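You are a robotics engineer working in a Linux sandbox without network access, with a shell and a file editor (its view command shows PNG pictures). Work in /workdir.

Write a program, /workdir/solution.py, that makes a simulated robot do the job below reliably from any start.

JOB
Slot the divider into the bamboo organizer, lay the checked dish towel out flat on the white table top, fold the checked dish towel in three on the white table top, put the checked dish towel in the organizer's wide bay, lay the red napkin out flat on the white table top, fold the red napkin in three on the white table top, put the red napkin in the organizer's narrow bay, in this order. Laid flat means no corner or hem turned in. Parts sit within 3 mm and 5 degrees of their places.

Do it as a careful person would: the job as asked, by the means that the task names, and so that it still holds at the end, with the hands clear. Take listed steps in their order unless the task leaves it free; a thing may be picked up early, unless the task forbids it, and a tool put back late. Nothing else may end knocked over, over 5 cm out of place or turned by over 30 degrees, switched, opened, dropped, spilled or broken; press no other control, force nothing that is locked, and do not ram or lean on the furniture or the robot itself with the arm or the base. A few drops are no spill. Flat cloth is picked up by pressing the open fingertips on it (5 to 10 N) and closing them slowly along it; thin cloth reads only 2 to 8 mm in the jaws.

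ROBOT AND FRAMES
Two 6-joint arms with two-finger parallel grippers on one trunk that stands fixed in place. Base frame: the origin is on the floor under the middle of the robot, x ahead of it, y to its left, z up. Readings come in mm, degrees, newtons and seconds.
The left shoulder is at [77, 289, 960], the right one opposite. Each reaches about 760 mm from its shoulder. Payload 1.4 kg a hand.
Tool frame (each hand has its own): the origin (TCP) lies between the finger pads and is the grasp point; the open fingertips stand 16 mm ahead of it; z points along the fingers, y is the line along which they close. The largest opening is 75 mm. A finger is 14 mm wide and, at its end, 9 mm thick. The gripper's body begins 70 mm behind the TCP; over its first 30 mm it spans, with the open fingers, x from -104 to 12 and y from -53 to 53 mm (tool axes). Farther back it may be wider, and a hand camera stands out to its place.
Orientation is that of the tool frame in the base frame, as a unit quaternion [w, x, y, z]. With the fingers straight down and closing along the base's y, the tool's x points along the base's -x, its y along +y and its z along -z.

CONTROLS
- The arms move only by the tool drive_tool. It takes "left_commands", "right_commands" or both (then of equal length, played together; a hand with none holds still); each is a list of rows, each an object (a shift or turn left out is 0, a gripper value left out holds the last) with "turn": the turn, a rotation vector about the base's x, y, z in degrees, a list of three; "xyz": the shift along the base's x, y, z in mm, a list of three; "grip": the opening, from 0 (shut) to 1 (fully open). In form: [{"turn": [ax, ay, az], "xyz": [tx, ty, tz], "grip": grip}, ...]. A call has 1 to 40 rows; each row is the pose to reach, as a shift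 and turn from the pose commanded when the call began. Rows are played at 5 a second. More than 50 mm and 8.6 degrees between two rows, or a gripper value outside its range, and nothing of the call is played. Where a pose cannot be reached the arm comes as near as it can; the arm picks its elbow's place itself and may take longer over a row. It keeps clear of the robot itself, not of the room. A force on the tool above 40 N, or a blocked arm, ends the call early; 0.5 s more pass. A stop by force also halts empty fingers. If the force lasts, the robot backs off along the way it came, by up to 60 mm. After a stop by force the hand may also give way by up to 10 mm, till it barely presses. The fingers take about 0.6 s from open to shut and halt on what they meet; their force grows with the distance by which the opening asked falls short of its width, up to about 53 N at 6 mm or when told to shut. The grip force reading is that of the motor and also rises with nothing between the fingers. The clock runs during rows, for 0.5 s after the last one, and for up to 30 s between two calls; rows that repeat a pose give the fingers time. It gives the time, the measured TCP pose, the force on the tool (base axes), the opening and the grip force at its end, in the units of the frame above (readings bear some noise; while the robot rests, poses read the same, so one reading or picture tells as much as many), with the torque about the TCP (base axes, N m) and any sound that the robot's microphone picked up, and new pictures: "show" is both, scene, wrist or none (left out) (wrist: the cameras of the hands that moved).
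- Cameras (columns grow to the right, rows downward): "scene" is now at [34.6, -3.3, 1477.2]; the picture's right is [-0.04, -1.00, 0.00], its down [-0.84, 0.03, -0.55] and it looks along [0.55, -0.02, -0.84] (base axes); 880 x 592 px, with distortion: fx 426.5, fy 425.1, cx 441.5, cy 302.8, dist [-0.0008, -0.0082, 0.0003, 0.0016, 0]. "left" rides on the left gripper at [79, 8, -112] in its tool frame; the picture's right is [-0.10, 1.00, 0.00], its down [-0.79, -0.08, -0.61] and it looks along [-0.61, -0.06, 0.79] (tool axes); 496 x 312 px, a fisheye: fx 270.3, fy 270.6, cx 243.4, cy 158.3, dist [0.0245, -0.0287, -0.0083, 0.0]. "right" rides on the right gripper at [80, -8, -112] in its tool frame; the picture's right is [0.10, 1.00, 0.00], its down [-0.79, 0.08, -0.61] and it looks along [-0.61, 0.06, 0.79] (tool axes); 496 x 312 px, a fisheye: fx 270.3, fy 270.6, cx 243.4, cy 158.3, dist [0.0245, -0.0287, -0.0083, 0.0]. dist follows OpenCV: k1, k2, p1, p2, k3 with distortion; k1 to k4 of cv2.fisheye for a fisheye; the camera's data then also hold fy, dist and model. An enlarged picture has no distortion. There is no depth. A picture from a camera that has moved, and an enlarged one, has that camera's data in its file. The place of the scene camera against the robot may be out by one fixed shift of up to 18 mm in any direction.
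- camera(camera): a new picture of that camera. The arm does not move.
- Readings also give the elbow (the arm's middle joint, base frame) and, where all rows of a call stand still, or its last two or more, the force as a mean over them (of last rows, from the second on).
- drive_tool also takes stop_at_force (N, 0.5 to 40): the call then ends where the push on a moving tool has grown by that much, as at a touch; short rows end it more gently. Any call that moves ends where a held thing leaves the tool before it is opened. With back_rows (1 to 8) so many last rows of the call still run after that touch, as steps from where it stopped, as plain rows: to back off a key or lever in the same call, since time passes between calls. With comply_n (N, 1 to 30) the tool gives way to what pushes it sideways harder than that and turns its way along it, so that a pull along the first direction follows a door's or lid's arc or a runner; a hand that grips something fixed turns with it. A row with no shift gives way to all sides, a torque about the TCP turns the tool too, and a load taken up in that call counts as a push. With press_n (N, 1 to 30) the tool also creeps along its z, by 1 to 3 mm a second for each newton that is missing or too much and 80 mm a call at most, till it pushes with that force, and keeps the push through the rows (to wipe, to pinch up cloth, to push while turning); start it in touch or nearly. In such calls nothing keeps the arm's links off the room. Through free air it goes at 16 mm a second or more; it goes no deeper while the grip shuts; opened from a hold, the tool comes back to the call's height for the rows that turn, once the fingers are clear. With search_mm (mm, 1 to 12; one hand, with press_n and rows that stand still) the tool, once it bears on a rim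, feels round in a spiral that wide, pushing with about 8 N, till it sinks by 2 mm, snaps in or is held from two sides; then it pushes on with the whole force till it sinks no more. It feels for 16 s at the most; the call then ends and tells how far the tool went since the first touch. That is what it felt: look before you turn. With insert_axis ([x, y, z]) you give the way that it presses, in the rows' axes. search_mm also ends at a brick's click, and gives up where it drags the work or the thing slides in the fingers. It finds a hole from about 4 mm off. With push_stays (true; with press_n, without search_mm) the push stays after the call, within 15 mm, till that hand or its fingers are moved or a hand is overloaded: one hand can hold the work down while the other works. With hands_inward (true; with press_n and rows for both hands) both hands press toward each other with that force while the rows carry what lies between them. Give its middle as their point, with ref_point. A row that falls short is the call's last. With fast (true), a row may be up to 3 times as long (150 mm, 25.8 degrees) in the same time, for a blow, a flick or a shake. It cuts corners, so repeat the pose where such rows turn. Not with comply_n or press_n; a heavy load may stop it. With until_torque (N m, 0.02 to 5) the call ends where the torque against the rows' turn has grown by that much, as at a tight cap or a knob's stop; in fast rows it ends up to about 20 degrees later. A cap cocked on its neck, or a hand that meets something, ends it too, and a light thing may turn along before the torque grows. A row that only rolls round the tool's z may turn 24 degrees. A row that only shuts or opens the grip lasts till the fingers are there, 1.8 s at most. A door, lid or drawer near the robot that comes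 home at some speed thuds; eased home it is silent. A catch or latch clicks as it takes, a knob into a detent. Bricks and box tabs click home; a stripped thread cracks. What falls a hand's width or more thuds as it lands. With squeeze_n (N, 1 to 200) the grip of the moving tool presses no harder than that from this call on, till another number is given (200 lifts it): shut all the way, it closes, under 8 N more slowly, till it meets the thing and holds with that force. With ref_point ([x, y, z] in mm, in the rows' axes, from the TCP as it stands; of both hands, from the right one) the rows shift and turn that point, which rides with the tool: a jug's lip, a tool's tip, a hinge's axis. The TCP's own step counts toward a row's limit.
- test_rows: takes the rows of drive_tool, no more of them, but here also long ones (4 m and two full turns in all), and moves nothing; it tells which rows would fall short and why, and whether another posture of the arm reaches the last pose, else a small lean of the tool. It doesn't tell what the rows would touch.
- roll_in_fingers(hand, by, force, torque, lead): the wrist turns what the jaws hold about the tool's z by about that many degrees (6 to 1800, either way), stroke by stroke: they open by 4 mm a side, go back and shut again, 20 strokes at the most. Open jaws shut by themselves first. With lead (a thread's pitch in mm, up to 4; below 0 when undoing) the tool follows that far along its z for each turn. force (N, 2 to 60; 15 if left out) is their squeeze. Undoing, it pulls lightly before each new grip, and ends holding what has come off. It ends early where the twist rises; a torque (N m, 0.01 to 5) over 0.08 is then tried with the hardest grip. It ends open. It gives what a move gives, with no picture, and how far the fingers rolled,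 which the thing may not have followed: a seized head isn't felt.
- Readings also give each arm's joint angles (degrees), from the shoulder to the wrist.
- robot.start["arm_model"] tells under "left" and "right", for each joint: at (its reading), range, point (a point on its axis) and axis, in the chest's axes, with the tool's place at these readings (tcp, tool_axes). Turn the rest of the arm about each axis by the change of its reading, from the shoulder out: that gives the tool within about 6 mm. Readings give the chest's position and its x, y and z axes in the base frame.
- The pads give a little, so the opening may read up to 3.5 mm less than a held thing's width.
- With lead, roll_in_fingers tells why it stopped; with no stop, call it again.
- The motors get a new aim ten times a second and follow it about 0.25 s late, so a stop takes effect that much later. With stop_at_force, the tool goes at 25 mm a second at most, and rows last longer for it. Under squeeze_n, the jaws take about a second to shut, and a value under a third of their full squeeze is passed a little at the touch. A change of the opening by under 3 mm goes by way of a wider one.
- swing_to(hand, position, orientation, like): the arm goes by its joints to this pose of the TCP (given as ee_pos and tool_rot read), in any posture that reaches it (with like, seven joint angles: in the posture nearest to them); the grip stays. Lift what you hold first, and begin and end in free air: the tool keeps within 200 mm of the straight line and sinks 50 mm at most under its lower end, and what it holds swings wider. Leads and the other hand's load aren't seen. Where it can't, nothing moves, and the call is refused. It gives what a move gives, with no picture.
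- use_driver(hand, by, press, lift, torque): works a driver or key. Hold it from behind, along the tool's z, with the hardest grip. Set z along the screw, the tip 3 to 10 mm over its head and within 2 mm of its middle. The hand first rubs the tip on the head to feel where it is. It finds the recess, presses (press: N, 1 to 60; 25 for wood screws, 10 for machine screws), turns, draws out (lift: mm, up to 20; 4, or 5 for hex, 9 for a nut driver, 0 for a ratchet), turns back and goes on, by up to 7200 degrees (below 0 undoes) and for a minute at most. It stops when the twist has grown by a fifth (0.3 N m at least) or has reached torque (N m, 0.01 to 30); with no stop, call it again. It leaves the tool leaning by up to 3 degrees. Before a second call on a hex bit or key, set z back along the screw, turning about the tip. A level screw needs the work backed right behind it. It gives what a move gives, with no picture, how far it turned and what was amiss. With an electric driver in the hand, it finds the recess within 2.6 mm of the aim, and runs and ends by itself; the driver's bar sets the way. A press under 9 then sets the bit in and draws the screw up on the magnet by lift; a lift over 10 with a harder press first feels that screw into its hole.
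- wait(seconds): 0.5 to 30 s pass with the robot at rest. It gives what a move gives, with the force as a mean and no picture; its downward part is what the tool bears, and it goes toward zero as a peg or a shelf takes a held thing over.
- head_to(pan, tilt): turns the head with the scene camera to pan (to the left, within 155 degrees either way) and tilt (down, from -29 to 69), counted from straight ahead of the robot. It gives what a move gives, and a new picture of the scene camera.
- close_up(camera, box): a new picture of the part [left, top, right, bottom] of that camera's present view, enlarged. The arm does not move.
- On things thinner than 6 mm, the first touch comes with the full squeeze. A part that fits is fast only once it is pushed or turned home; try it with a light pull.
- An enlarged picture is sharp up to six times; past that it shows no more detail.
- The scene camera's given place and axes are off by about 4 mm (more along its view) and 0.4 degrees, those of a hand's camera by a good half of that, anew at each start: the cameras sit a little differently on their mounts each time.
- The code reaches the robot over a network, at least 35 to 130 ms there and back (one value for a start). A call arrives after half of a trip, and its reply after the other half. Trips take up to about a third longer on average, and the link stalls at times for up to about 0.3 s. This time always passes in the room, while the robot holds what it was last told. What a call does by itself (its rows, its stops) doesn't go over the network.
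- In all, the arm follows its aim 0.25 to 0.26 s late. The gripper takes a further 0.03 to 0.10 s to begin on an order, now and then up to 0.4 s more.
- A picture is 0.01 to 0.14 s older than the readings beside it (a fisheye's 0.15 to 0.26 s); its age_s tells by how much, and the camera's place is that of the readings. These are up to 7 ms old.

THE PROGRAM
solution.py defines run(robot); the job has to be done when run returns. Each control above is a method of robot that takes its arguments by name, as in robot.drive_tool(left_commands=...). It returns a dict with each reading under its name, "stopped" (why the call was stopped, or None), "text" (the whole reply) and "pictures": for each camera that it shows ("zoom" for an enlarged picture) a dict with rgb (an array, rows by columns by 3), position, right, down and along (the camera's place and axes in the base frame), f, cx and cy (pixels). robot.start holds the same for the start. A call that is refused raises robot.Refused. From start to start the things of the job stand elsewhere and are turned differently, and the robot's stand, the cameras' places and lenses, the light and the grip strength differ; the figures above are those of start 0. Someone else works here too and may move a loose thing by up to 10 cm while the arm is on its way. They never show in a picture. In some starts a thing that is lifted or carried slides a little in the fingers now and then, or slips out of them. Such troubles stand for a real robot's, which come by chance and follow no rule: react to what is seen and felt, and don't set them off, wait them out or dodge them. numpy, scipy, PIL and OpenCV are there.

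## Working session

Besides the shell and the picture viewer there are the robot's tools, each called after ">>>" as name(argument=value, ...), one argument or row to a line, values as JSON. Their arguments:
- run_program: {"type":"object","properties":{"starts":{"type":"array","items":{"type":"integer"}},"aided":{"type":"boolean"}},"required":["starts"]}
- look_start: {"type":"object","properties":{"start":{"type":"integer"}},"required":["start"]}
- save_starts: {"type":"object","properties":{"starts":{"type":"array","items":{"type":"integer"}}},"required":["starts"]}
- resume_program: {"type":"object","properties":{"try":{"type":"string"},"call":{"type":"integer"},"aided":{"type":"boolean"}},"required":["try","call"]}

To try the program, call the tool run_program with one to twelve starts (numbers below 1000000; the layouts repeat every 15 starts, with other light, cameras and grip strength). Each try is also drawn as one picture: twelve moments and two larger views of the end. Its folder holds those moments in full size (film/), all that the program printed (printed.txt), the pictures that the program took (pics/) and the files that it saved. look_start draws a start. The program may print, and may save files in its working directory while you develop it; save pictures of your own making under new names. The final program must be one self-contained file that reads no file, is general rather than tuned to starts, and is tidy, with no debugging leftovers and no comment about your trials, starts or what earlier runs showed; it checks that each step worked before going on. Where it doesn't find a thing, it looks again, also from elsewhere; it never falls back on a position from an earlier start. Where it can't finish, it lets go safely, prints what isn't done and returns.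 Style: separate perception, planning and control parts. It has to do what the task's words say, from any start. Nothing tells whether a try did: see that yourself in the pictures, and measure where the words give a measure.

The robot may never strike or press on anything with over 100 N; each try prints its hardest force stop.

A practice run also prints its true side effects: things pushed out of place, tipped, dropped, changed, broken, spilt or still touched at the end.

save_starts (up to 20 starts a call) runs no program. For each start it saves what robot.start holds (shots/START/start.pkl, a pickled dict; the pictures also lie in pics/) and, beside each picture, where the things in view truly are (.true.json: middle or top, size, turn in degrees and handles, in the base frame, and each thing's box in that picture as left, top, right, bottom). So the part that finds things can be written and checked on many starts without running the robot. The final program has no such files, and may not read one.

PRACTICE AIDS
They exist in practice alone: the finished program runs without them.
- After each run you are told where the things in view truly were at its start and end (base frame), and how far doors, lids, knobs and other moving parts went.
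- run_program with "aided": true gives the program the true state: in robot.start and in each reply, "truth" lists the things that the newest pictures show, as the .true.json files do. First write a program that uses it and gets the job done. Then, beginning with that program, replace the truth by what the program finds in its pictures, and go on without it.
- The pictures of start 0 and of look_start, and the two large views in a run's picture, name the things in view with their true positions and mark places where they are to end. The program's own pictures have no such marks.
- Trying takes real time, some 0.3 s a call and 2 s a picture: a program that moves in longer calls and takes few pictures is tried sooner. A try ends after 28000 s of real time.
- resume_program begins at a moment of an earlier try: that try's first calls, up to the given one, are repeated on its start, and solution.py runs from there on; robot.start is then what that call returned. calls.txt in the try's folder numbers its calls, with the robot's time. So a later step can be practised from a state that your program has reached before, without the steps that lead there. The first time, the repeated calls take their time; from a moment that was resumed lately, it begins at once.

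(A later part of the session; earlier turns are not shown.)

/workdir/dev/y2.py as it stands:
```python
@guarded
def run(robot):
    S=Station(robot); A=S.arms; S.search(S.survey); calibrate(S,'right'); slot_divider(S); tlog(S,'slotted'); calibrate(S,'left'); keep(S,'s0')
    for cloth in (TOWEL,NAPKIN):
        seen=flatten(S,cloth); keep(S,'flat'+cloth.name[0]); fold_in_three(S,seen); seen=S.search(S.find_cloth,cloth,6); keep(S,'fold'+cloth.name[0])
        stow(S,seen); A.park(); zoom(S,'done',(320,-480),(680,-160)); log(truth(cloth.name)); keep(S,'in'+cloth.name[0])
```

View /workdir/dev/s.png

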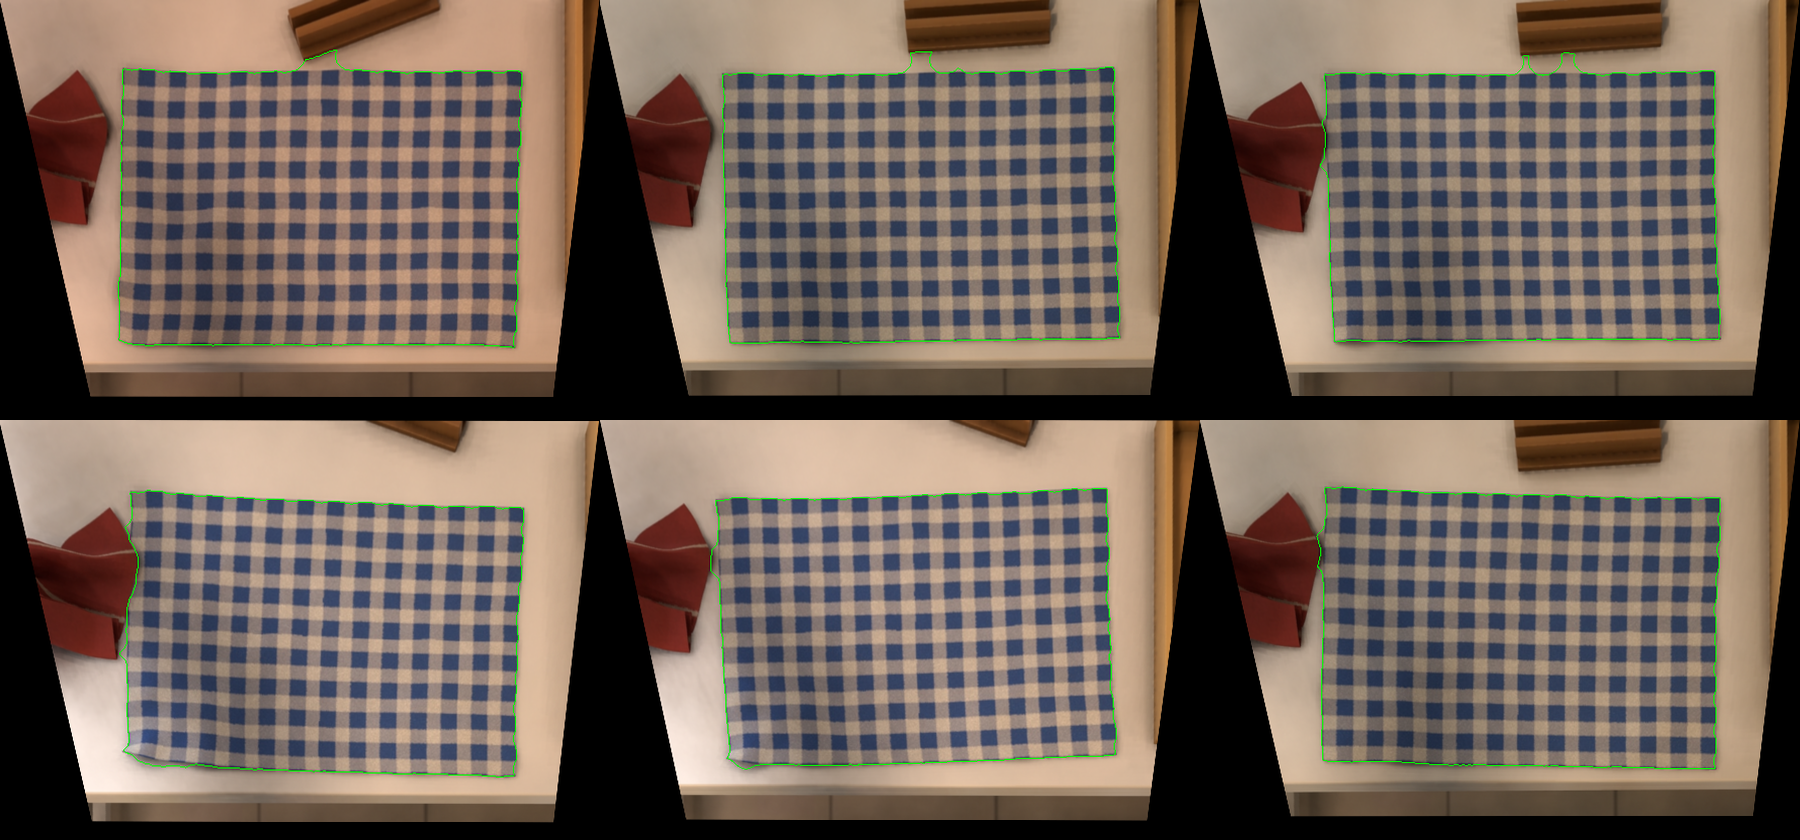

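```bash
cd /workdir; wc src/* dev/dbg.py dev/y2.py; cat src/a_base.py src/b_see.py
```

```text
  230  1175  9093 src/a_base.py
  510  2881 24819 src/b_see.py
  285  1881 14297 src/c_plan.py
  194  1153 10352 src/d_ctl.py
  133   696  6777 src/e_look.py
  111   623  5639 src/f_div.py
  105   588  5464 src/g_cloth.py
   82   287  4937 dev/dbg.py
    6    25   473 dev/y2.py
 1656  9309 81851 total
"""Slot the divider into the organizer, then flatten, fold in three and stow the towel and the napkin.

Parts: geometry, the arm model, perception, planning, control, and the job that ties them together.
Lengths are in mm, angles in degrees, forces in newtons, all in the base frame.
"""
import re
from dataclasses import dataclass, replace
from itertools import combinations, permutations, product, takewhile

import cv2
import numpy as np
from scipy import ndimage, optimize
from scipy.spatial.transform import Rotation

SIDE = {"left": 1.0, "right": -1.0}
OTHER = {"left": "right", "right": "left"}
UP = np.array([0.0, 0.0, 1.0])


class Setback(Exception):
    """A step did not work; the caller may look again and retry."""


# ---------------------------------------------------------------------------------------------
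# Geometry
# ---------------------------------------------------------------------------------------------

def norm(v):
    return np.linalg.norm(v, axis=-1)


def unit(v):
    v = np.asarray(v, float)
    return v / np.maximum(norm(v), 1e-9)[..., None]


def heading(angle):
    """The level unit vector (x, y) with this bearing."""
    return np.array([np.cos(np.radians(angle)), np.sin(np.radians(angle))])


def bearing(v):
    return np.degrees(np.arctan2(v[1], v[0]))


def wrap(angle, period=360.0):
    return (angle + period / 2) % period - period / 2


def leftward(v):
    return np.array([-v[1], v[0]])


def at_height(xy, z):
    return np.array([xy[0], xy[1], z], float)


def turn(axis, angle):
    return Rotation.from_rotvec(unit(axis) * angle, degrees=True).as_matrix()


def turn_between(start, end):
    """The rotation vector that takes one orientation to another."""
    return Rotation.from_matrix(end @ start.T).as_rotvec(degrees=True)


# ---------------------------------------------------------------------------------------------
# Arm model
# ---------------------------------------------------------------------------------------------

FINGER_REACH = 16.0
FULL_OPENING = 75.0
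FOOT = {hand: np.array([60.0, 300.0 * side, 960.0]) for hand, side in SIDE.items()}
SHOULDER_OFFSET, UPPER_ARM, FOREARM, FOREARM_KINK, WRIST_LINK = 20.0, 264.0, 252.3, 13.8, 74.1
STAND_FRONT, STAND_TOP = 162.0, 850.0
WRIST_TO_TCP = np.array([44.0, 0.0, 166.3])
JOINT_LOW = np.array([-148.0, -88.0, 28.0, -88.0, 2.0, -118.0])
JOINT_HIGH = np.array([173.0, 118.0, 175.0, 84.0, 178.0, 118.0])
# Balls (x, y, z, radius in the tool frame) that cover the fingers, the gripper and its camera.
HAND_BALLS = np.array([
    [0, 0, 0, 18], [-8, 0, -32, 32], [-20, 25, -78, 36], [-20, -25, -78, 36], [-72, 22, -85, 36],
    [-72, -22, -85, 36], [-44, 0, -128, 38], [35, 0, -105, 18], [82, 0, -114, 22]], float)
# A finger's outline: height over the tip, reach toward the tool's -x, thickness.
FINGER_OUTLINE = np.array([[0, 7, 4], [10, 15, 6], [20, 23, 8], [30, 32, 12], [40, 41, 16], [48, 49, 20],
                           [55, 60, 23], [62, 77, 26], [68, 100, 28]], float)


@dataclass
class Pose:
    """A hand's fingertip point and tool orientation."""
    tip: np.ndarray
    rot: np.ndarray

    @property
    def tcp(self):
        return self.tip - FINGER_REACH * self.rot[:, 2]

    def shifted(self, shift):
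        return Pose(self.tip + shift, self.rot)

    def turned(self, axis, angle):
        return Pose(self.tip, turn(axis, angle) @ self.rot)

    def toward(self, other, share):
        part = Rotation.from_rotvec(turn_between(self.rot, other.rot) * share, degrees=True)
        return Pose(self.tip + (other.tip - self.tip) * share, part.as_matrix() @ self.rot)


def pointing(yaw=0.0, pitch=0.0, roll=0.0):
    """Fingers down, facing `yaw`; `pitch` swings them that way and `roll` to its left."""
    facing = Rotation.from_euler("ZXY", [yaw, roll, -pitch], degrees=True)
    return facing.as_matrix() @ np.diag([-1.0, 1.0, -1.0])


def azimuth(hand, point):
    return bearing(np.asarray(point)[:2] - FOOT[hand][:2])


def posture(hand, pose):
    """Joint angles and link points for a pose, or None where the arm is too short."""
    wrist = pose.tcp - pose.rot @ WRIST_TO_TCP
    swing = azimuth(hand, wrist)
    out, across = at_height(heading(swing), 0), at_height(heading(swing + 90), 0)
    fingers = pose.rot[:, 2]
    dip = np.arctan2(fingers @ out, fingers[2]) % (2 * np.pi)
    along = np.sin(dip) * out + np.cos(dip) * UP
    front = np.sin(dip) * UP - np.cos(dip) * out
    shoulder, knuckle = FOOT[hand] + SHOULDER_OFFSET * out, wrist - WRIST_LINK * along
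    span = knuckle - shoulder
    cosine = (span @ span - UPPER_ARM ** 2 - FOREARM ** 2) / (2 * UPPER_ARM * FOREARM)
    if abs(cosine) > 1:
        return None
    bend = np.arccos(cosine)
    lift = np.arctan2(span @ out, span[2]) - np.arctan2(FOREARM * np.sin(bend), UPPER_ARM + FOREARM * cosine)
    elbow = shoulder + UPPER_ARM * (np.sin(lift) * out + np.cos(lift) * UP)
    angles = np.degrees([0, lift, bend, dip - lift - bend, np.arccos(np.clip(fingers @ across, -1, 1)),
                         np.arctan2(pose.rot[:, 1] @ front, -pose.rot[:, 0] @ front)])
    angles += [-SIDE[hand] * swing, 0, FOREARM_KINK, -FOREARM_KINK, 0, 0]
    over = np.cos(lift + bend) * -out + np.sin(lift + bend) * UP
    return angles, (shoulder, elbow, elbow + 55 * over, knuckle, wrist, front)


def joint_room(hand, pose):
    """Degrees left to the nearest joint limit; negative where the pose is out of reach."""
    found = posture(hand, pose)
    return -99.0 if found is None else min((found[0] - JOINT_LOW).min(), (JOINT_HIGH - found[0]).min())


def stand_room(pose):
    """How far the hand's camera keeps from the crossbar of the robot's stand."""
    x, _, z = pose.tcp + pose.rot @ HAND_BALLS[-1, :3]
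    return max(x - STAND_FRONT, z - STAND_TOP) - HAND_BALLS[-1, 3]


def within_reach(hand, pose, room=3.0):
    """The pose with the fingers leant just as far as the stand and the arm's length need."""
    for _ in range(30):
        if stand_room(pose) > 3:
            break
        pose = pose.turned([0, 1, 0], 1.0)
    axis = at_height(heading(azimuth(hand, pose.tip) - 90), 0)
    for lean in np.arange(0.0, 80.0, 1.5):
        leant = pose.turned(axis, lean)
        if joint_room(hand, leant) >= room:
            return leant
    return pose


def hand_balls(pose):
    return np.c_[pose.tcp + HAND_BALLS[:, :3] @ pose.rot.T, HAND_BALLS[:, 3]]


def hand_points(pose, opening):
    """Points on the outline of the fingers and on the camera's underside."""
    points = [[x, way * (opening / 2 + thickness), -height] for height, reach, thickness in FINGER_OUTLINE
              for x in (7, -reach / 2, -reach) for way in (-1, 1)]
    points += [[x, y, z] for x, z in ((82, -122), (99, -139)) for y in (-22, 22)]
    return pose.tip + np.array(points) @ pose.rot.T


def arm_balls(hand, pose):
    """Balls (x, y, z, radius) that cover the whole arm."""
    found = posture(hand, pose)
    if found is None:
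        return hand_balls(pose)
    shoulder, elbow, crest, knuckle, wrist, front = found[1]
    links = [(shoulder, elbow, 46, 6), (crest, knuckle, 46, 6), (wrist, wrist + 72 * front, 36, 3)]
    balls = [np.c_[np.linspace(a, b, count), np.full(count, radius)] for a, b, radius, count in links]
    return np.vstack(balls + [hand_balls(pose)])


def gap_between(first, second):
    """The least distance between two sets of balls."""
    return (norm(first[:, None, :3] - second[None, :, :3]) - first[:, None, 3] - second[None, :, 3]).min()


def arm_gap(poses):
    return gap_between(*(arm_balls(hand, poses[hand]) for hand in SIDE))


class ArmErrors:
    """How a hand's true pose, in the frame that the scene camera measures in, differs from its reading.

    The model is an offset for each joint, a shift of the whole arm and a shift of the hand.
    """
    SPREAD = np.array([1.0, 1.0, 1.0, 3.0, 2.5, 4.0, 10.0, 10.0, 10.0, 2.0, 2.0, 2.0])

    def __init__(self, hand):
        self.hand = hand
        self.values = np.zeros(len(self.SPREAD))
        self.trim = np.zeros(3)
        self.roll = 0.0

    def effects(self, pose):
        """The shift and turn of the fingertips for a unit of each model value."""
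        shoulder, elbow, _, knuckle, wrist, front = posture(self.hand, within_reach(self.hand, pose, -20))[1]
        across = at_height(heading(azimuth(self.hand, wrist) + 90), 0)
        joints = [(FOOT[self.hand], UP), (shoulder, across), (elbow, across), (knuckle, across),
                  (wrist, front), (wrist, pose.rot[:, 2])]
        turning = [np.r_[np.radians(np.cross(axis, pose.tip - point)), axis] for point, axis in joints]
        return np.c_[np.transpose(turning), np.eye(6, 3), np.eye(6, 3) @ pose.rot]

    def correct(self, pose, sign=1.0):
        """The true pose for a reading; with sign -1, the reading for a true pose."""
        error = self.effects(pose) @ self.values + np.r_[self.trim, self.roll * pose.rot[:, 0]]
        return displaced(pose, sign * error)


def displaced(pose, error):
    return Pose(pose.tip + error[:3], Rotation.from_rotvec(error[3:], degrees=True).as_matrix() @ pose.rot)


# ---------------------------------------------------------------------------------------------
# The things of the job
# ---------------------------------------------------------------------------------------------

ORGANIZER_SIZE = np.array([314.0, 298.0, 45.0])
ORGANIZER_WALL, ORGANIZER_FLOOR, SLOT_OFFSET = 7.0, 5.0, 23.0
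RIM = ORGANIZER_SIZE[2] - ORGANIZER_FLOOR
DIVIDER_SIZE = np.array([298.0, 8.0, 52.0])
REST_SIZE = np.array([140.0, 44.0, 22.0])
REST_FLOOR = 6.0
TABLE_HEIGHT, TABLE_FACE = 740.0, 18.5


@dataclass(frozen=True)
class Cloth:
    name: str
    length: float
    width: float
    checked: bool
    wide_bay: bool


TOWEL = Cloth("checked dish towel", 382.0, 262.0, True, True)
NAPKIN = Cloth("red napkin", 243.0, 243.0, False, False)


@dataclass
class Box:
    centre: np.ndarray
    rot: np.ndarray
    size: np.ndarray

    SIGNS = np.array([[i, j, k] for i in (-1, 1) for j in (-1, 1) for k in (-1, 1)])
    EDGES = np.array([(a, b) for a, b in combinations(range(8), 2) if a ^ b in (1, 2, 4)])

    @classmethod
    def standing(cls, xy, foot, yaw, size):
        return cls(at_height(xy, foot + size[2] / 2), turn(UP, yaw), size)

    @property
    def yaw(self):
        return bearing(self.rot[:, 0])

    @property
    def foot(self):
        return self.centre[2] - self.size[2] / 2

    def point(self, local):
        return self.centre + np.asarray(local, float) @ self.rot.T

    def moved(self, shift, pitch=0.0, yaw=0.0):
        """The box shifted along its own axes and turned about them."""
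        return Box(self.point(shift), self.rot @ turn([0, 1, 0], pitch) @ turn(UP, yaw), self.size)

    def offset(self, other):
        """Where another box's middle lies along this box's axes."""
        return (other.centre - self.centre) @ self.rot

    def corners(self):
        return self.point(self.SIGNS * self.size / 2)

    def distance(self, points):
        return norm(np.maximum(np.abs((points - self.centre) @ self.rot) - self.size / 2, 0))

    def outside(self, origin, rays):
        """The angle (radians) by which each ray from the origin passes outside the box's silhouette."""
        corners = unit(self.corners() - origin)
        planes = unit(np.cross(corners[self.EDGES[:, 0]], corners[self.EDGES[:, 1]]))
        sides = planes @ corners.T
        planes = np.vstack([planes[sides.max(1) < 1e-7], -planes[sides.min(1) > -1e-7]])
        return (rays @ planes.T).max(1)


# ---------------------------------------------------------------------------------------------
# Perception
# ---------------------------------------------------------------------------------------------

class Picture:
    """A camera's picture with its optics, and its colours measured against the white table."""

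    def __init__(self, data):
        self.origin = np.array(data["position"], float)
        self.axes = np.array([data["right"], data["down"], data["along"]], float)
        self.focal = data["f"]
        self.matrix = np.array([[data["f"], 0, data["cx"]], [0, data.get("fy", data["f"]), data["cy"]], [0, 0, 1.0]])
        self.distortion = np.array(data.get("dist", np.zeros(5)), float)
        self.lens = cv2.fisheye if data.get("model") == "fisheye" else cv2
        self.rgb = cv2.GaussianBlur(np.asarray(data["rgb"], np.float32), (0, 0), 0.8)
        logs = np.log(self.rgb + 4)
        blue = logs[..., 2][self.rgb.max(2) < 250]
        low, high = np.percentile(blue, [85, 97])
        logs -= np.median(logs[(logs[..., 2] >= low) & (logs[..., 2] <= high)], axis=0)
        self.warm, self.red, self.light = logs[..., 0] - logs[..., 2], logs[..., 0] - logs[..., 1], logs.mean(2)

    def remount(self, read, true):
        """Put a hand's camera where it is with the hand at `true` rather than at `read`."""
        change = true.rot @ read.rot.T
        self.origin = true.tip + change @ (self.origin - read.tip)
        self.axes = self.axes @ change.T
        return self

    def project(self, points):
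        local = ((np.reshape(points, (-1, 3)) - self.origin) @ self.axes.T)
        local[:, 2] = np.maximum(local[:, 2], 1e-3)
        pixels = self.lens.projectPoints(local[:, None], np.zeros(3), np.zeros(3), self.matrix, self.distortion)[0]
        return pixels.reshape(np.shape(points)[:-1] + (2,))

    def rays(self, pixels):
        flat = self.lens.undistortPoints(np.array(pixels, float).reshape(-1, 1, 2), self.matrix, self.distortion)[:, 0]
        return unit(np.c_[flat, np.ones(len(flat))] @ self.axes)

    @staticmethod
    def sample(layer, pixels):
        return ndimage.map_coordinates(layer, [pixels[..., 1], pixels[..., 0]], order=1, cval=np.nan)

    def wood(self):
        return (self.warm > 0.45) & (self.red < 0.62 * self.warm) & (self.light > -1.9)


class TopView:
    """A picture redrawn as seen from above on a level plane: rows run along x, columns along y."""

    def __init__(self, picture, low, high, level, step=1.0):
        self.low, self.step = np.floor(np.asarray(low, float)[:2]), step
        xs, ys = (np.arange(self.low[i], high[i], step) for i in (0, 1))
        self.points = np.dstack(np.meshgrid(xs, ys, indexing="ij") + (np.full((len(xs), len(ys)), level),))
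        pixels = picture.project(self.points)
        layers = [picture.sample(layer, pixels) for layer in (picture.warm, picture.red, picture.light)]
        self.seen = np.isfinite(layers[0])
        self.warm, self.red, self.light = (np.nan_to_num(layer).astype(np.float32) for layer in layers)
        self.wood = (self.warm > 0.45) & (self.red < 0.62 * self.warm) & (self.light > -1.9)

< truncated lines 376-451 >
...set = rise @ (steps[1:] + steps[:-1]) / 2 / rise.sum(1)
    return picture.rays(cells[clear] + outward[clear] * offset[:, None]) if clear.any() else np.zeros((0, 3))


def shade_edge_rays(picture, box):
    """Rays through the edges within wood that run like the box's silhouette, with the lighter side inward."""
    down, right = (ndimage.gaussian_filter(picture.light, 1.2, order=order) for order in ((1, 0), (0, 1)))
    edges = cv2.Canny(*((1000 * slope).astype(np.int16) for slope in (right, down)), 7, 12, L2gradient=True)
    rows, columns = np.nonzero((edges > 0) & ndimage.binary_erosion(picture.wood(), iterations=3))
    cells, lighter = np.c_[columns, rows][::3], unit(np.c_[right[rows, columns], down[rows, columns]])[::3]
    if not len(cells):
        return np.zeros((0, 3))
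    rays = picture.rays(cells)
    inward = box.outside(picture.origin, rays) - box.outside(picture.origin, picture.rays(cells + lighter))
    return rays[inward * picture.focal > 0.75]


def fit_boxes(picture, boxes_for, guess, spread, gate, against_wood=False):
    """Fit boxes to the wood's outline; gives the values and the length of outline (mm) that agrees.

    Only edges within `gate` mm of the first guess's silhouette count.
    """
    rays = wood_edge_rays(picture)
    if against_wood:
        rays = np.vstack([rays, shade_edge_rays(picture, boxes_for(guess)[0])])
    distance = norm(boxes_for(guess)[0].centre - picture.origin)

    def misses(values):
        return distance * np.min([box.outside(picture.origin, rays) for box in boxes_for(values)], axis=0)

    rays = rays[np.abs(misses(guess)) < gate]
    if len(rays) < 20:
        return np.asarray(guess, float), 0.0
    values = robust_fit(misses, guess, np.asarray(spread, float), (gate / 3, 2.0, 0.7))
    return values, np.sum(np.abs(misses(values)) < 1.5) * 3 * distance / picture.focal


def front_edge(view):
    """The x of the table's front edge, which the camera sees with the board's face below it."""
    profile = np.median(view.light[:, np.abs(view.points[0, :, 1]) < 300], axis=1)
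    last_dark = np.nonzero(profile[:int(200 / view.step)] < -0.45)[0]
    if not len(last_dark):
        raise Setback("the table's front edge is not in view")
    return view.points[last_dark[-1], 0, 0] + TABLE_FACE


def slot_side(picture, organizer):
    """1 or -1: to which side of the organizer's middle the slot's ribs stand on its far wall."""
    def ribbing(side):
        across, height = np.meshgrid(side * SLOT_OFFSET + np.arange(-16.0, 16.0), np.arange(-8.0, 16.0, 2))
        wall = np.full(across.shape, ORGANIZER_SIZE[0] / 2 - ORGANIZER_WALL - 5)
        light = picture.sample(picture.light, picture.project(organizer.point(np.dstack([wall, across, height]))))
        return np.nanmean(np.abs(np.diff(np.nanmean(light, axis=0))))
    return max((1, -1), key=ribbing)


def divider_in_rest(values, level):
    """The divider and its rest for their place, their yaw and how far the rest is off the divider's middle."""
    x, y, yaw, slid = values
    return [Box.standing([x, y], level + REST_FLOOR, yaw, DIVIDER_SIZE),
            Box.standing([x, y] + heading(yaw) * slid, level, yaw, REST_SIZE)]


def fit_divider(picture, guess, gate):
    """The upright divider near a guess, also against wood; gives its box and the length of outline that agrees."""
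    def boxes_for(values):
        return [guess.moved(values[:3], *values[3:])]

    values, agreeing = fit_boxes(picture, boxes_for, np.zeros(5), [8, 1.0, 0.2, 0.1, 0.4], gate, against_wood=True)
    return boxes_for(values)[0], agreeing


def camera_slip(picture, pose):
    """How far (tool axes) a hand's camera sits from its given place, judged by where it sees the shut fingertips."""
    steps = np.arange(-12.0, 12.01, 0.25)

    def brightening(start, way):
        points = pose.tip + (np.array(start, float) + steps[:, None] * way) @ pose.rot.T
        return np.gradient(ndimage.gaussian_filter1d(picture.sample(picture.light, picture.project(points)), 2))

    slopes = [brightening([7, 0, back], [0, 1, 0]) for back in (-6, -9, -12)]
    aside = np.median([steps[np.argmin(slope)] + steps[np.argmax(slope)] for slope in slopes]) / 2
    slip = -np.array([0, aside, steps[np.argmax(brightening([7, aside, 0], UP))]])
    sight = unit((pose.tip - picture.origin) @ pose.rot)
    return slip - (slip @ sight) * sight


def fit_arm_errors(errors, views, touches, organizer):
    """Set an arm's error model from (read pose, picture) views of the organizer and read poses on the table."""
    sights = []
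    for pose, picture in views:
        rays = wood_edge_rays(picture)
        near = np.abs(organizer.outside(picture.origin, rays)) < 0.2
        sights.append((pose, errors.effects(pose), (picture.origin - pose.tip) @ pose.rot, rays[near] @ pose.rot))

    def misses(values):
        angles = []
        for pose, effects, origin, rays in sights:
            true = displaced(pose, effects @ values)
            angles.append(organizer.outside(true.tip + true.rot @ origin, rays @ true.rot.T))
        return np.degrees(np.concatenate(angles))

    def agreement(values, scale):
        return np.sum(np.exp(-(misses(values) / scale) ** 2))

    heights = [(pose.tip[2] - organizer.foot, errors.effects(pose)[2]) for pose in touches]
    twists = [np.r_[0, 0, 0, wrist, np.zeros(6)] for wrist in product(np.arange(-7.5, 8.0, 2.5), repeat=3)]
    starts = [errors.values] + ([] if touches else sorted(twists, key=lambda values: -agreement(values, 1.5))[:4])
    fits = [robust_fit(misses, np.zeros(len(errors.SPREAD)), errors.SPREAD, (1.5, 0.6, 0.3),
                       lambda trial: [3 * (height + effect @ trial) for height, effect in heights], start)
            for start in starts]
    values = max(fits, key=lambda fit: agreement(fit, 0.4))
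    if agreement(values, 0.4) < 250:
        raise Setback(f"the {errors.hand} hand's camera does not see enough of the organizer")
    errors.values = values


@dataclass
class Corner:
    point: np.ndarray
    outward: np.ndarray
    edges: tuple
    flaw: float
    place: float


@dataclass
class HemEnd:
    point: np.ndarray
    along: np.ndarray
    side: np.ndarray
    missing: float


def resampled(line):
    """A closed outline, lightly smoothed, with a point every mm."""
    line = ndimage.gaussian_filter1d(line.astype(float), 1.0, axis=0, mode="wrap")
    run = np.r_[0, np.cumsum(norm(np.roll(line, -1, 0) - line))]
    marks = np.arange(0, run[-1], 1.0)
    return np.c_[tuple(np.interp(marks, run, np.r_[line[:, i], line[0, i]]) for i in (0, 1))]


def find_corners(line, reach=30):
    """Places where two straight stretches of the outline meet at about a right angle."""
    before, after = unit(np.roll(line, 20, 0) - line), unit(np.roll(line, -20, 0) - line)
    convex = after[:, 0] * before[:, 1] - after[:, 1] * before[:, 0] > 0
    bend = np.where(convex, 180 - np.degrees(np.arccos(np.clip(np.sum(before * after, 1), -1, 1))), 0)
    corners = []
    for i in np.nonzero((bend > 45) & (bend == ndimage.maximum_filter1d(bend, 31, mode="wrap")))[0]:
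        middles, edges, wobble = [], [], 0.0
        for way in (-1, 1):
            stretch = line[(i + way * np.arange(5, reach)) % len(line)]
            middles.append(stretch.mean(0))
            along = np.linalg.svd(stretch - middles[-1], full_matrices=False)[2][0]
            edges.append(along * np.sign(along @ (stretch[-1] - stretch[0])))
            wobble += np.std((stretch - middles[-1]) @ leftward(along))
        angle = np.degrees(np.arccos(np.clip(edges[0] @ edges[1], -1, 1)))
        if not 40 < angle < 135:
            continue
        point = middles[0] + edges[0] * np.linalg.solve(np.c_[edges[0], -edges[1]], middles[1] - middles[0])[0]
        blunt = norm(line - point).min()
        flaw = abs(angle - 90) / 12 + wobble / 1.2 + max(blunt - 2, 0) / 2.5
        corners.append(Corner(point if blunt < 5 else line[i], -unit(edges[0] + edges[1]), tuple(edges), flaw, i / len(line)))
    return corners


@dataclass
class Sheet:
    """A rectangle on the table: `depth` long away from the robot (`ahead`), `span` long to the left (`across`)."""
    centre: np.ndarray
    yaw: float
    depth: float
    span: float

    SIGNS = ((-1, -1), (1, -1), (1, 1), (-1, 1))

    @classmethod
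    def along(cls, line):
        """The rectangle that an outline follows for the most part."""
        centre, _, yaw = least_rectangle(line)
        yaw = wrap(yaw, 90)
        for _ in range(3):
            axes = np.array([heading(yaw), heading(yaw + 90)])
            local = (line - centre) @ axes.T
            half = np.percentile(np.abs(local), 90, axis=0)
            offsets, slopes, weights = np.zeros((2, 2)), [], []
            for axis, (end, sign) in product((0, 1), enumerate((-1, 1))):
                side = local[(sign * local[:, axis] > 0) & (np.abs(local[:, 1 - axis]) < 0.75 * half[1 - axis])]
                slope, offsets[axis, end] = np.polyfit(side[:, 1 - axis], side[:, axis], 1) if len(side) > 9 else (0, 0)
                slopes.append(slope if axis else -slope)
                weights.append(half[1 - axis] ** 2)
            centre = centre + offsets.mean(1) @ axes
            yaw += np.degrees(np.average(slopes, weights=weights))
        return cls(centre, yaw, *(offsets[:, 1] - offsets[:, 0]))

    @property
    def ahead(self):
        return heading(self.yaw)

    @property
    def across(self):
        return heading(self.yaw + 90)

    def point(self, ahead, across):
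        return self.centre + ahead * self.ahead + across * self.across

    def corners(self):
        return np.array([self.point(ahead * self.depth / 2, across * self.span / 2) for ahead, across in self.SIGNS])

    def beyond(self, points):
        """How far each point lies outside the rectangle; negative inside."""
        local = (points - self.centre) @ np.c_[self.ahead, self.across]
        return (np.abs(local) - [self.depth / 2, self.span / 2]).max(-1)


def signed_depth(line, point):
    """How far inside a closed line a point lies; negative outside."""
    return cv2.pointPolygonTest(np.asarray(line, np.float32), tuple(map(float, point[:2])), True)


class Sighting:
    """A cloth as the scene camera sees it."""

    def __init__(self, cloth, view, line):
        self.cloth, self.view = cloth, view
        self.line = resampled(line)
        self.cover = area(self.line) / (cloth.length * cloth.width)
        self.middle = self.line.mean(0)
        self.sheet = Sheet.along(self.line)
        self.corners = find_corners(self.line)

    def depth(self, point):
        return signed_depth(self.line, point)

    def inset(self, point, inward, depth):
        """The place on the line through `point` that lies this deep inside the outline."""
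        places = point + np.arange(-25.0, 45.0)[:, None] * inward
        return next((place for place in places if self.depth(place) >= depth), point + depth * inward)

    def own_corners(self):
        """The cloth's four corners, in the sheet's order; None where one is missing or blunt."""
        sharp = [corner.point for corner in self.corners if corner.flaw < 3.5]
        found = [min(sharp, key=lambda point: norm(point - place), default=np.zeros(2)) for place in self.sheet.corners()]
        return np.array(found) if norm(found - self.sheet.corners()).max() < 25 else None

    def slack(self):
        """By how many mm the cloth falls short of lying flat: a hump, a pleat or a turned hem shortens it."""
        corners = self.own_corners()
        if corners is None:
            return np.inf
        sizes = np.array([self.cloth.width, self.cloth.length])
        short = np.r_[np.tile(sizes, 2) - norm(np.roll(corners, -1, 0) - corners), sizes - [self.sheet.depth, self.sheet.span]]
        return max(short.max(), max(abs(signed_depth(corners, point)) for point in self.line[::3]) - 2)

    def hem_ends(self):
        """Both ends of each hem, with how much cloth is missing there."""
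        sheet, ends = self.sheet, []
        for (ahead, across), corner in zip(Sheet.SIGNS, sheet.corners()):
            inward = (-ahead * sheet.ahead, -across * sheet.across)
            for (along, side), length in zip((inward, inward[::-1]), (self.cloth.width, self.cloth.length)):
                run = (self.line[np.abs((self.line - corner) @ side - 20) < 6] - corner) @ along
                run = run if len(run) else np.array([0.0, length])
                missing = length - np.ptp(run) + run.min() - self.depth(corner) / 2
                ends.append(HemEnd(corner + run.min() * along, along, side, missing))
        return ends

    def fold_error(self):
        """By how many mm the outline differs from that of the cloth folded in three."""
        strip = Sheet(self.sheet.centre, self.sheet.yaw, self.cloth.width + 4, self.cloth.length / 3 + 2)
        return max(abs(self.sheet.span - strip.span), abs(self.sheet.depth - strip.depth), strip.beyond(self.line).max())


def hidden_by_fingers(points, origin, pose, opening):
    """Which points the hand's own fingers hide from its camera."""
    eye, local = (origin - pose.tip) @ pose.rot, (points - pose.tip) @ pose.rot
    share = (eye[0] - 4) / np.maximum(eye[0] - local[..., 0], 1e-3)
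    crossing = eye + (local - eye) * share[..., None]
    height, aside = -crossing[..., 2], np.abs(crossing[..., 1])
    return (height > 55) | ((height > -4) & (aside < opening / 2 + 9 + 0.6 * height))


def match_views(sighting, picture, pose, opening, spot, level, reach=24):
    """By how much the hand's camera sees the cloth round `spot` shifted, and how well it matches."""
    half = 60
    close = TopView(picture, np.floor(spot) - half, np.floor(spot) + half + 0.5, level)
    foreign = close.morph(close.wood | ((close.light < -1.1) & (close.dye(sighting.cloth) < 0.3)), cv2.MORPH_DILATE, 3)
    usable = close.seen & ~foreign & ~hidden_by_fingers(close.points, picture.origin, pose, opening)
    weight = (usable * np.exp(-norm(close.points[..., :2] - spot) ** 2 / (2 * 30.0 ** 2))).astype(np.float32)
    weight /= max(weight.sum(), 1e-6)
    patch = cv2.GaussianBlur(close.dye(sighting.cloth), (0, 0), 1.5)
    patch -= np.sum(weight * patch)
    first = np.round(close.low - sighting.view.low).astype(int) - reach
    size = 2 * (half + reach) + 1
    known = cv2.warpAffine(cv2.GaussianBlur(sighting.view.dye(sighting.cloth), (0, 0), 1.5),
                           np.array([[1.0, 0, -first[1]], [0, 1.0, -first[0]]]), (size, size))
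    mean, square, joint = (cv2.matchTemplate(a, b, cv2.TM_CCORR)
                             for a, b in ((known, weight), (known ** 2, weight), (known, weight * patch)))
    likeness = joint / np.sqrt((square - mean ** 2 + 1e-3) * (np.sum(weight * patch ** 2) + 1e-3))
    shifts = reach - np.dstack(np.mgrid[:2 * reach + 1, :2 * reach + 1])
    best = np.unravel_index(np.argmax(likeness - 0.06 * (norm(shifts) / reach) ** 2), likeness.shape)
    return shifts[best].astype(float), float(likeness[best])
```

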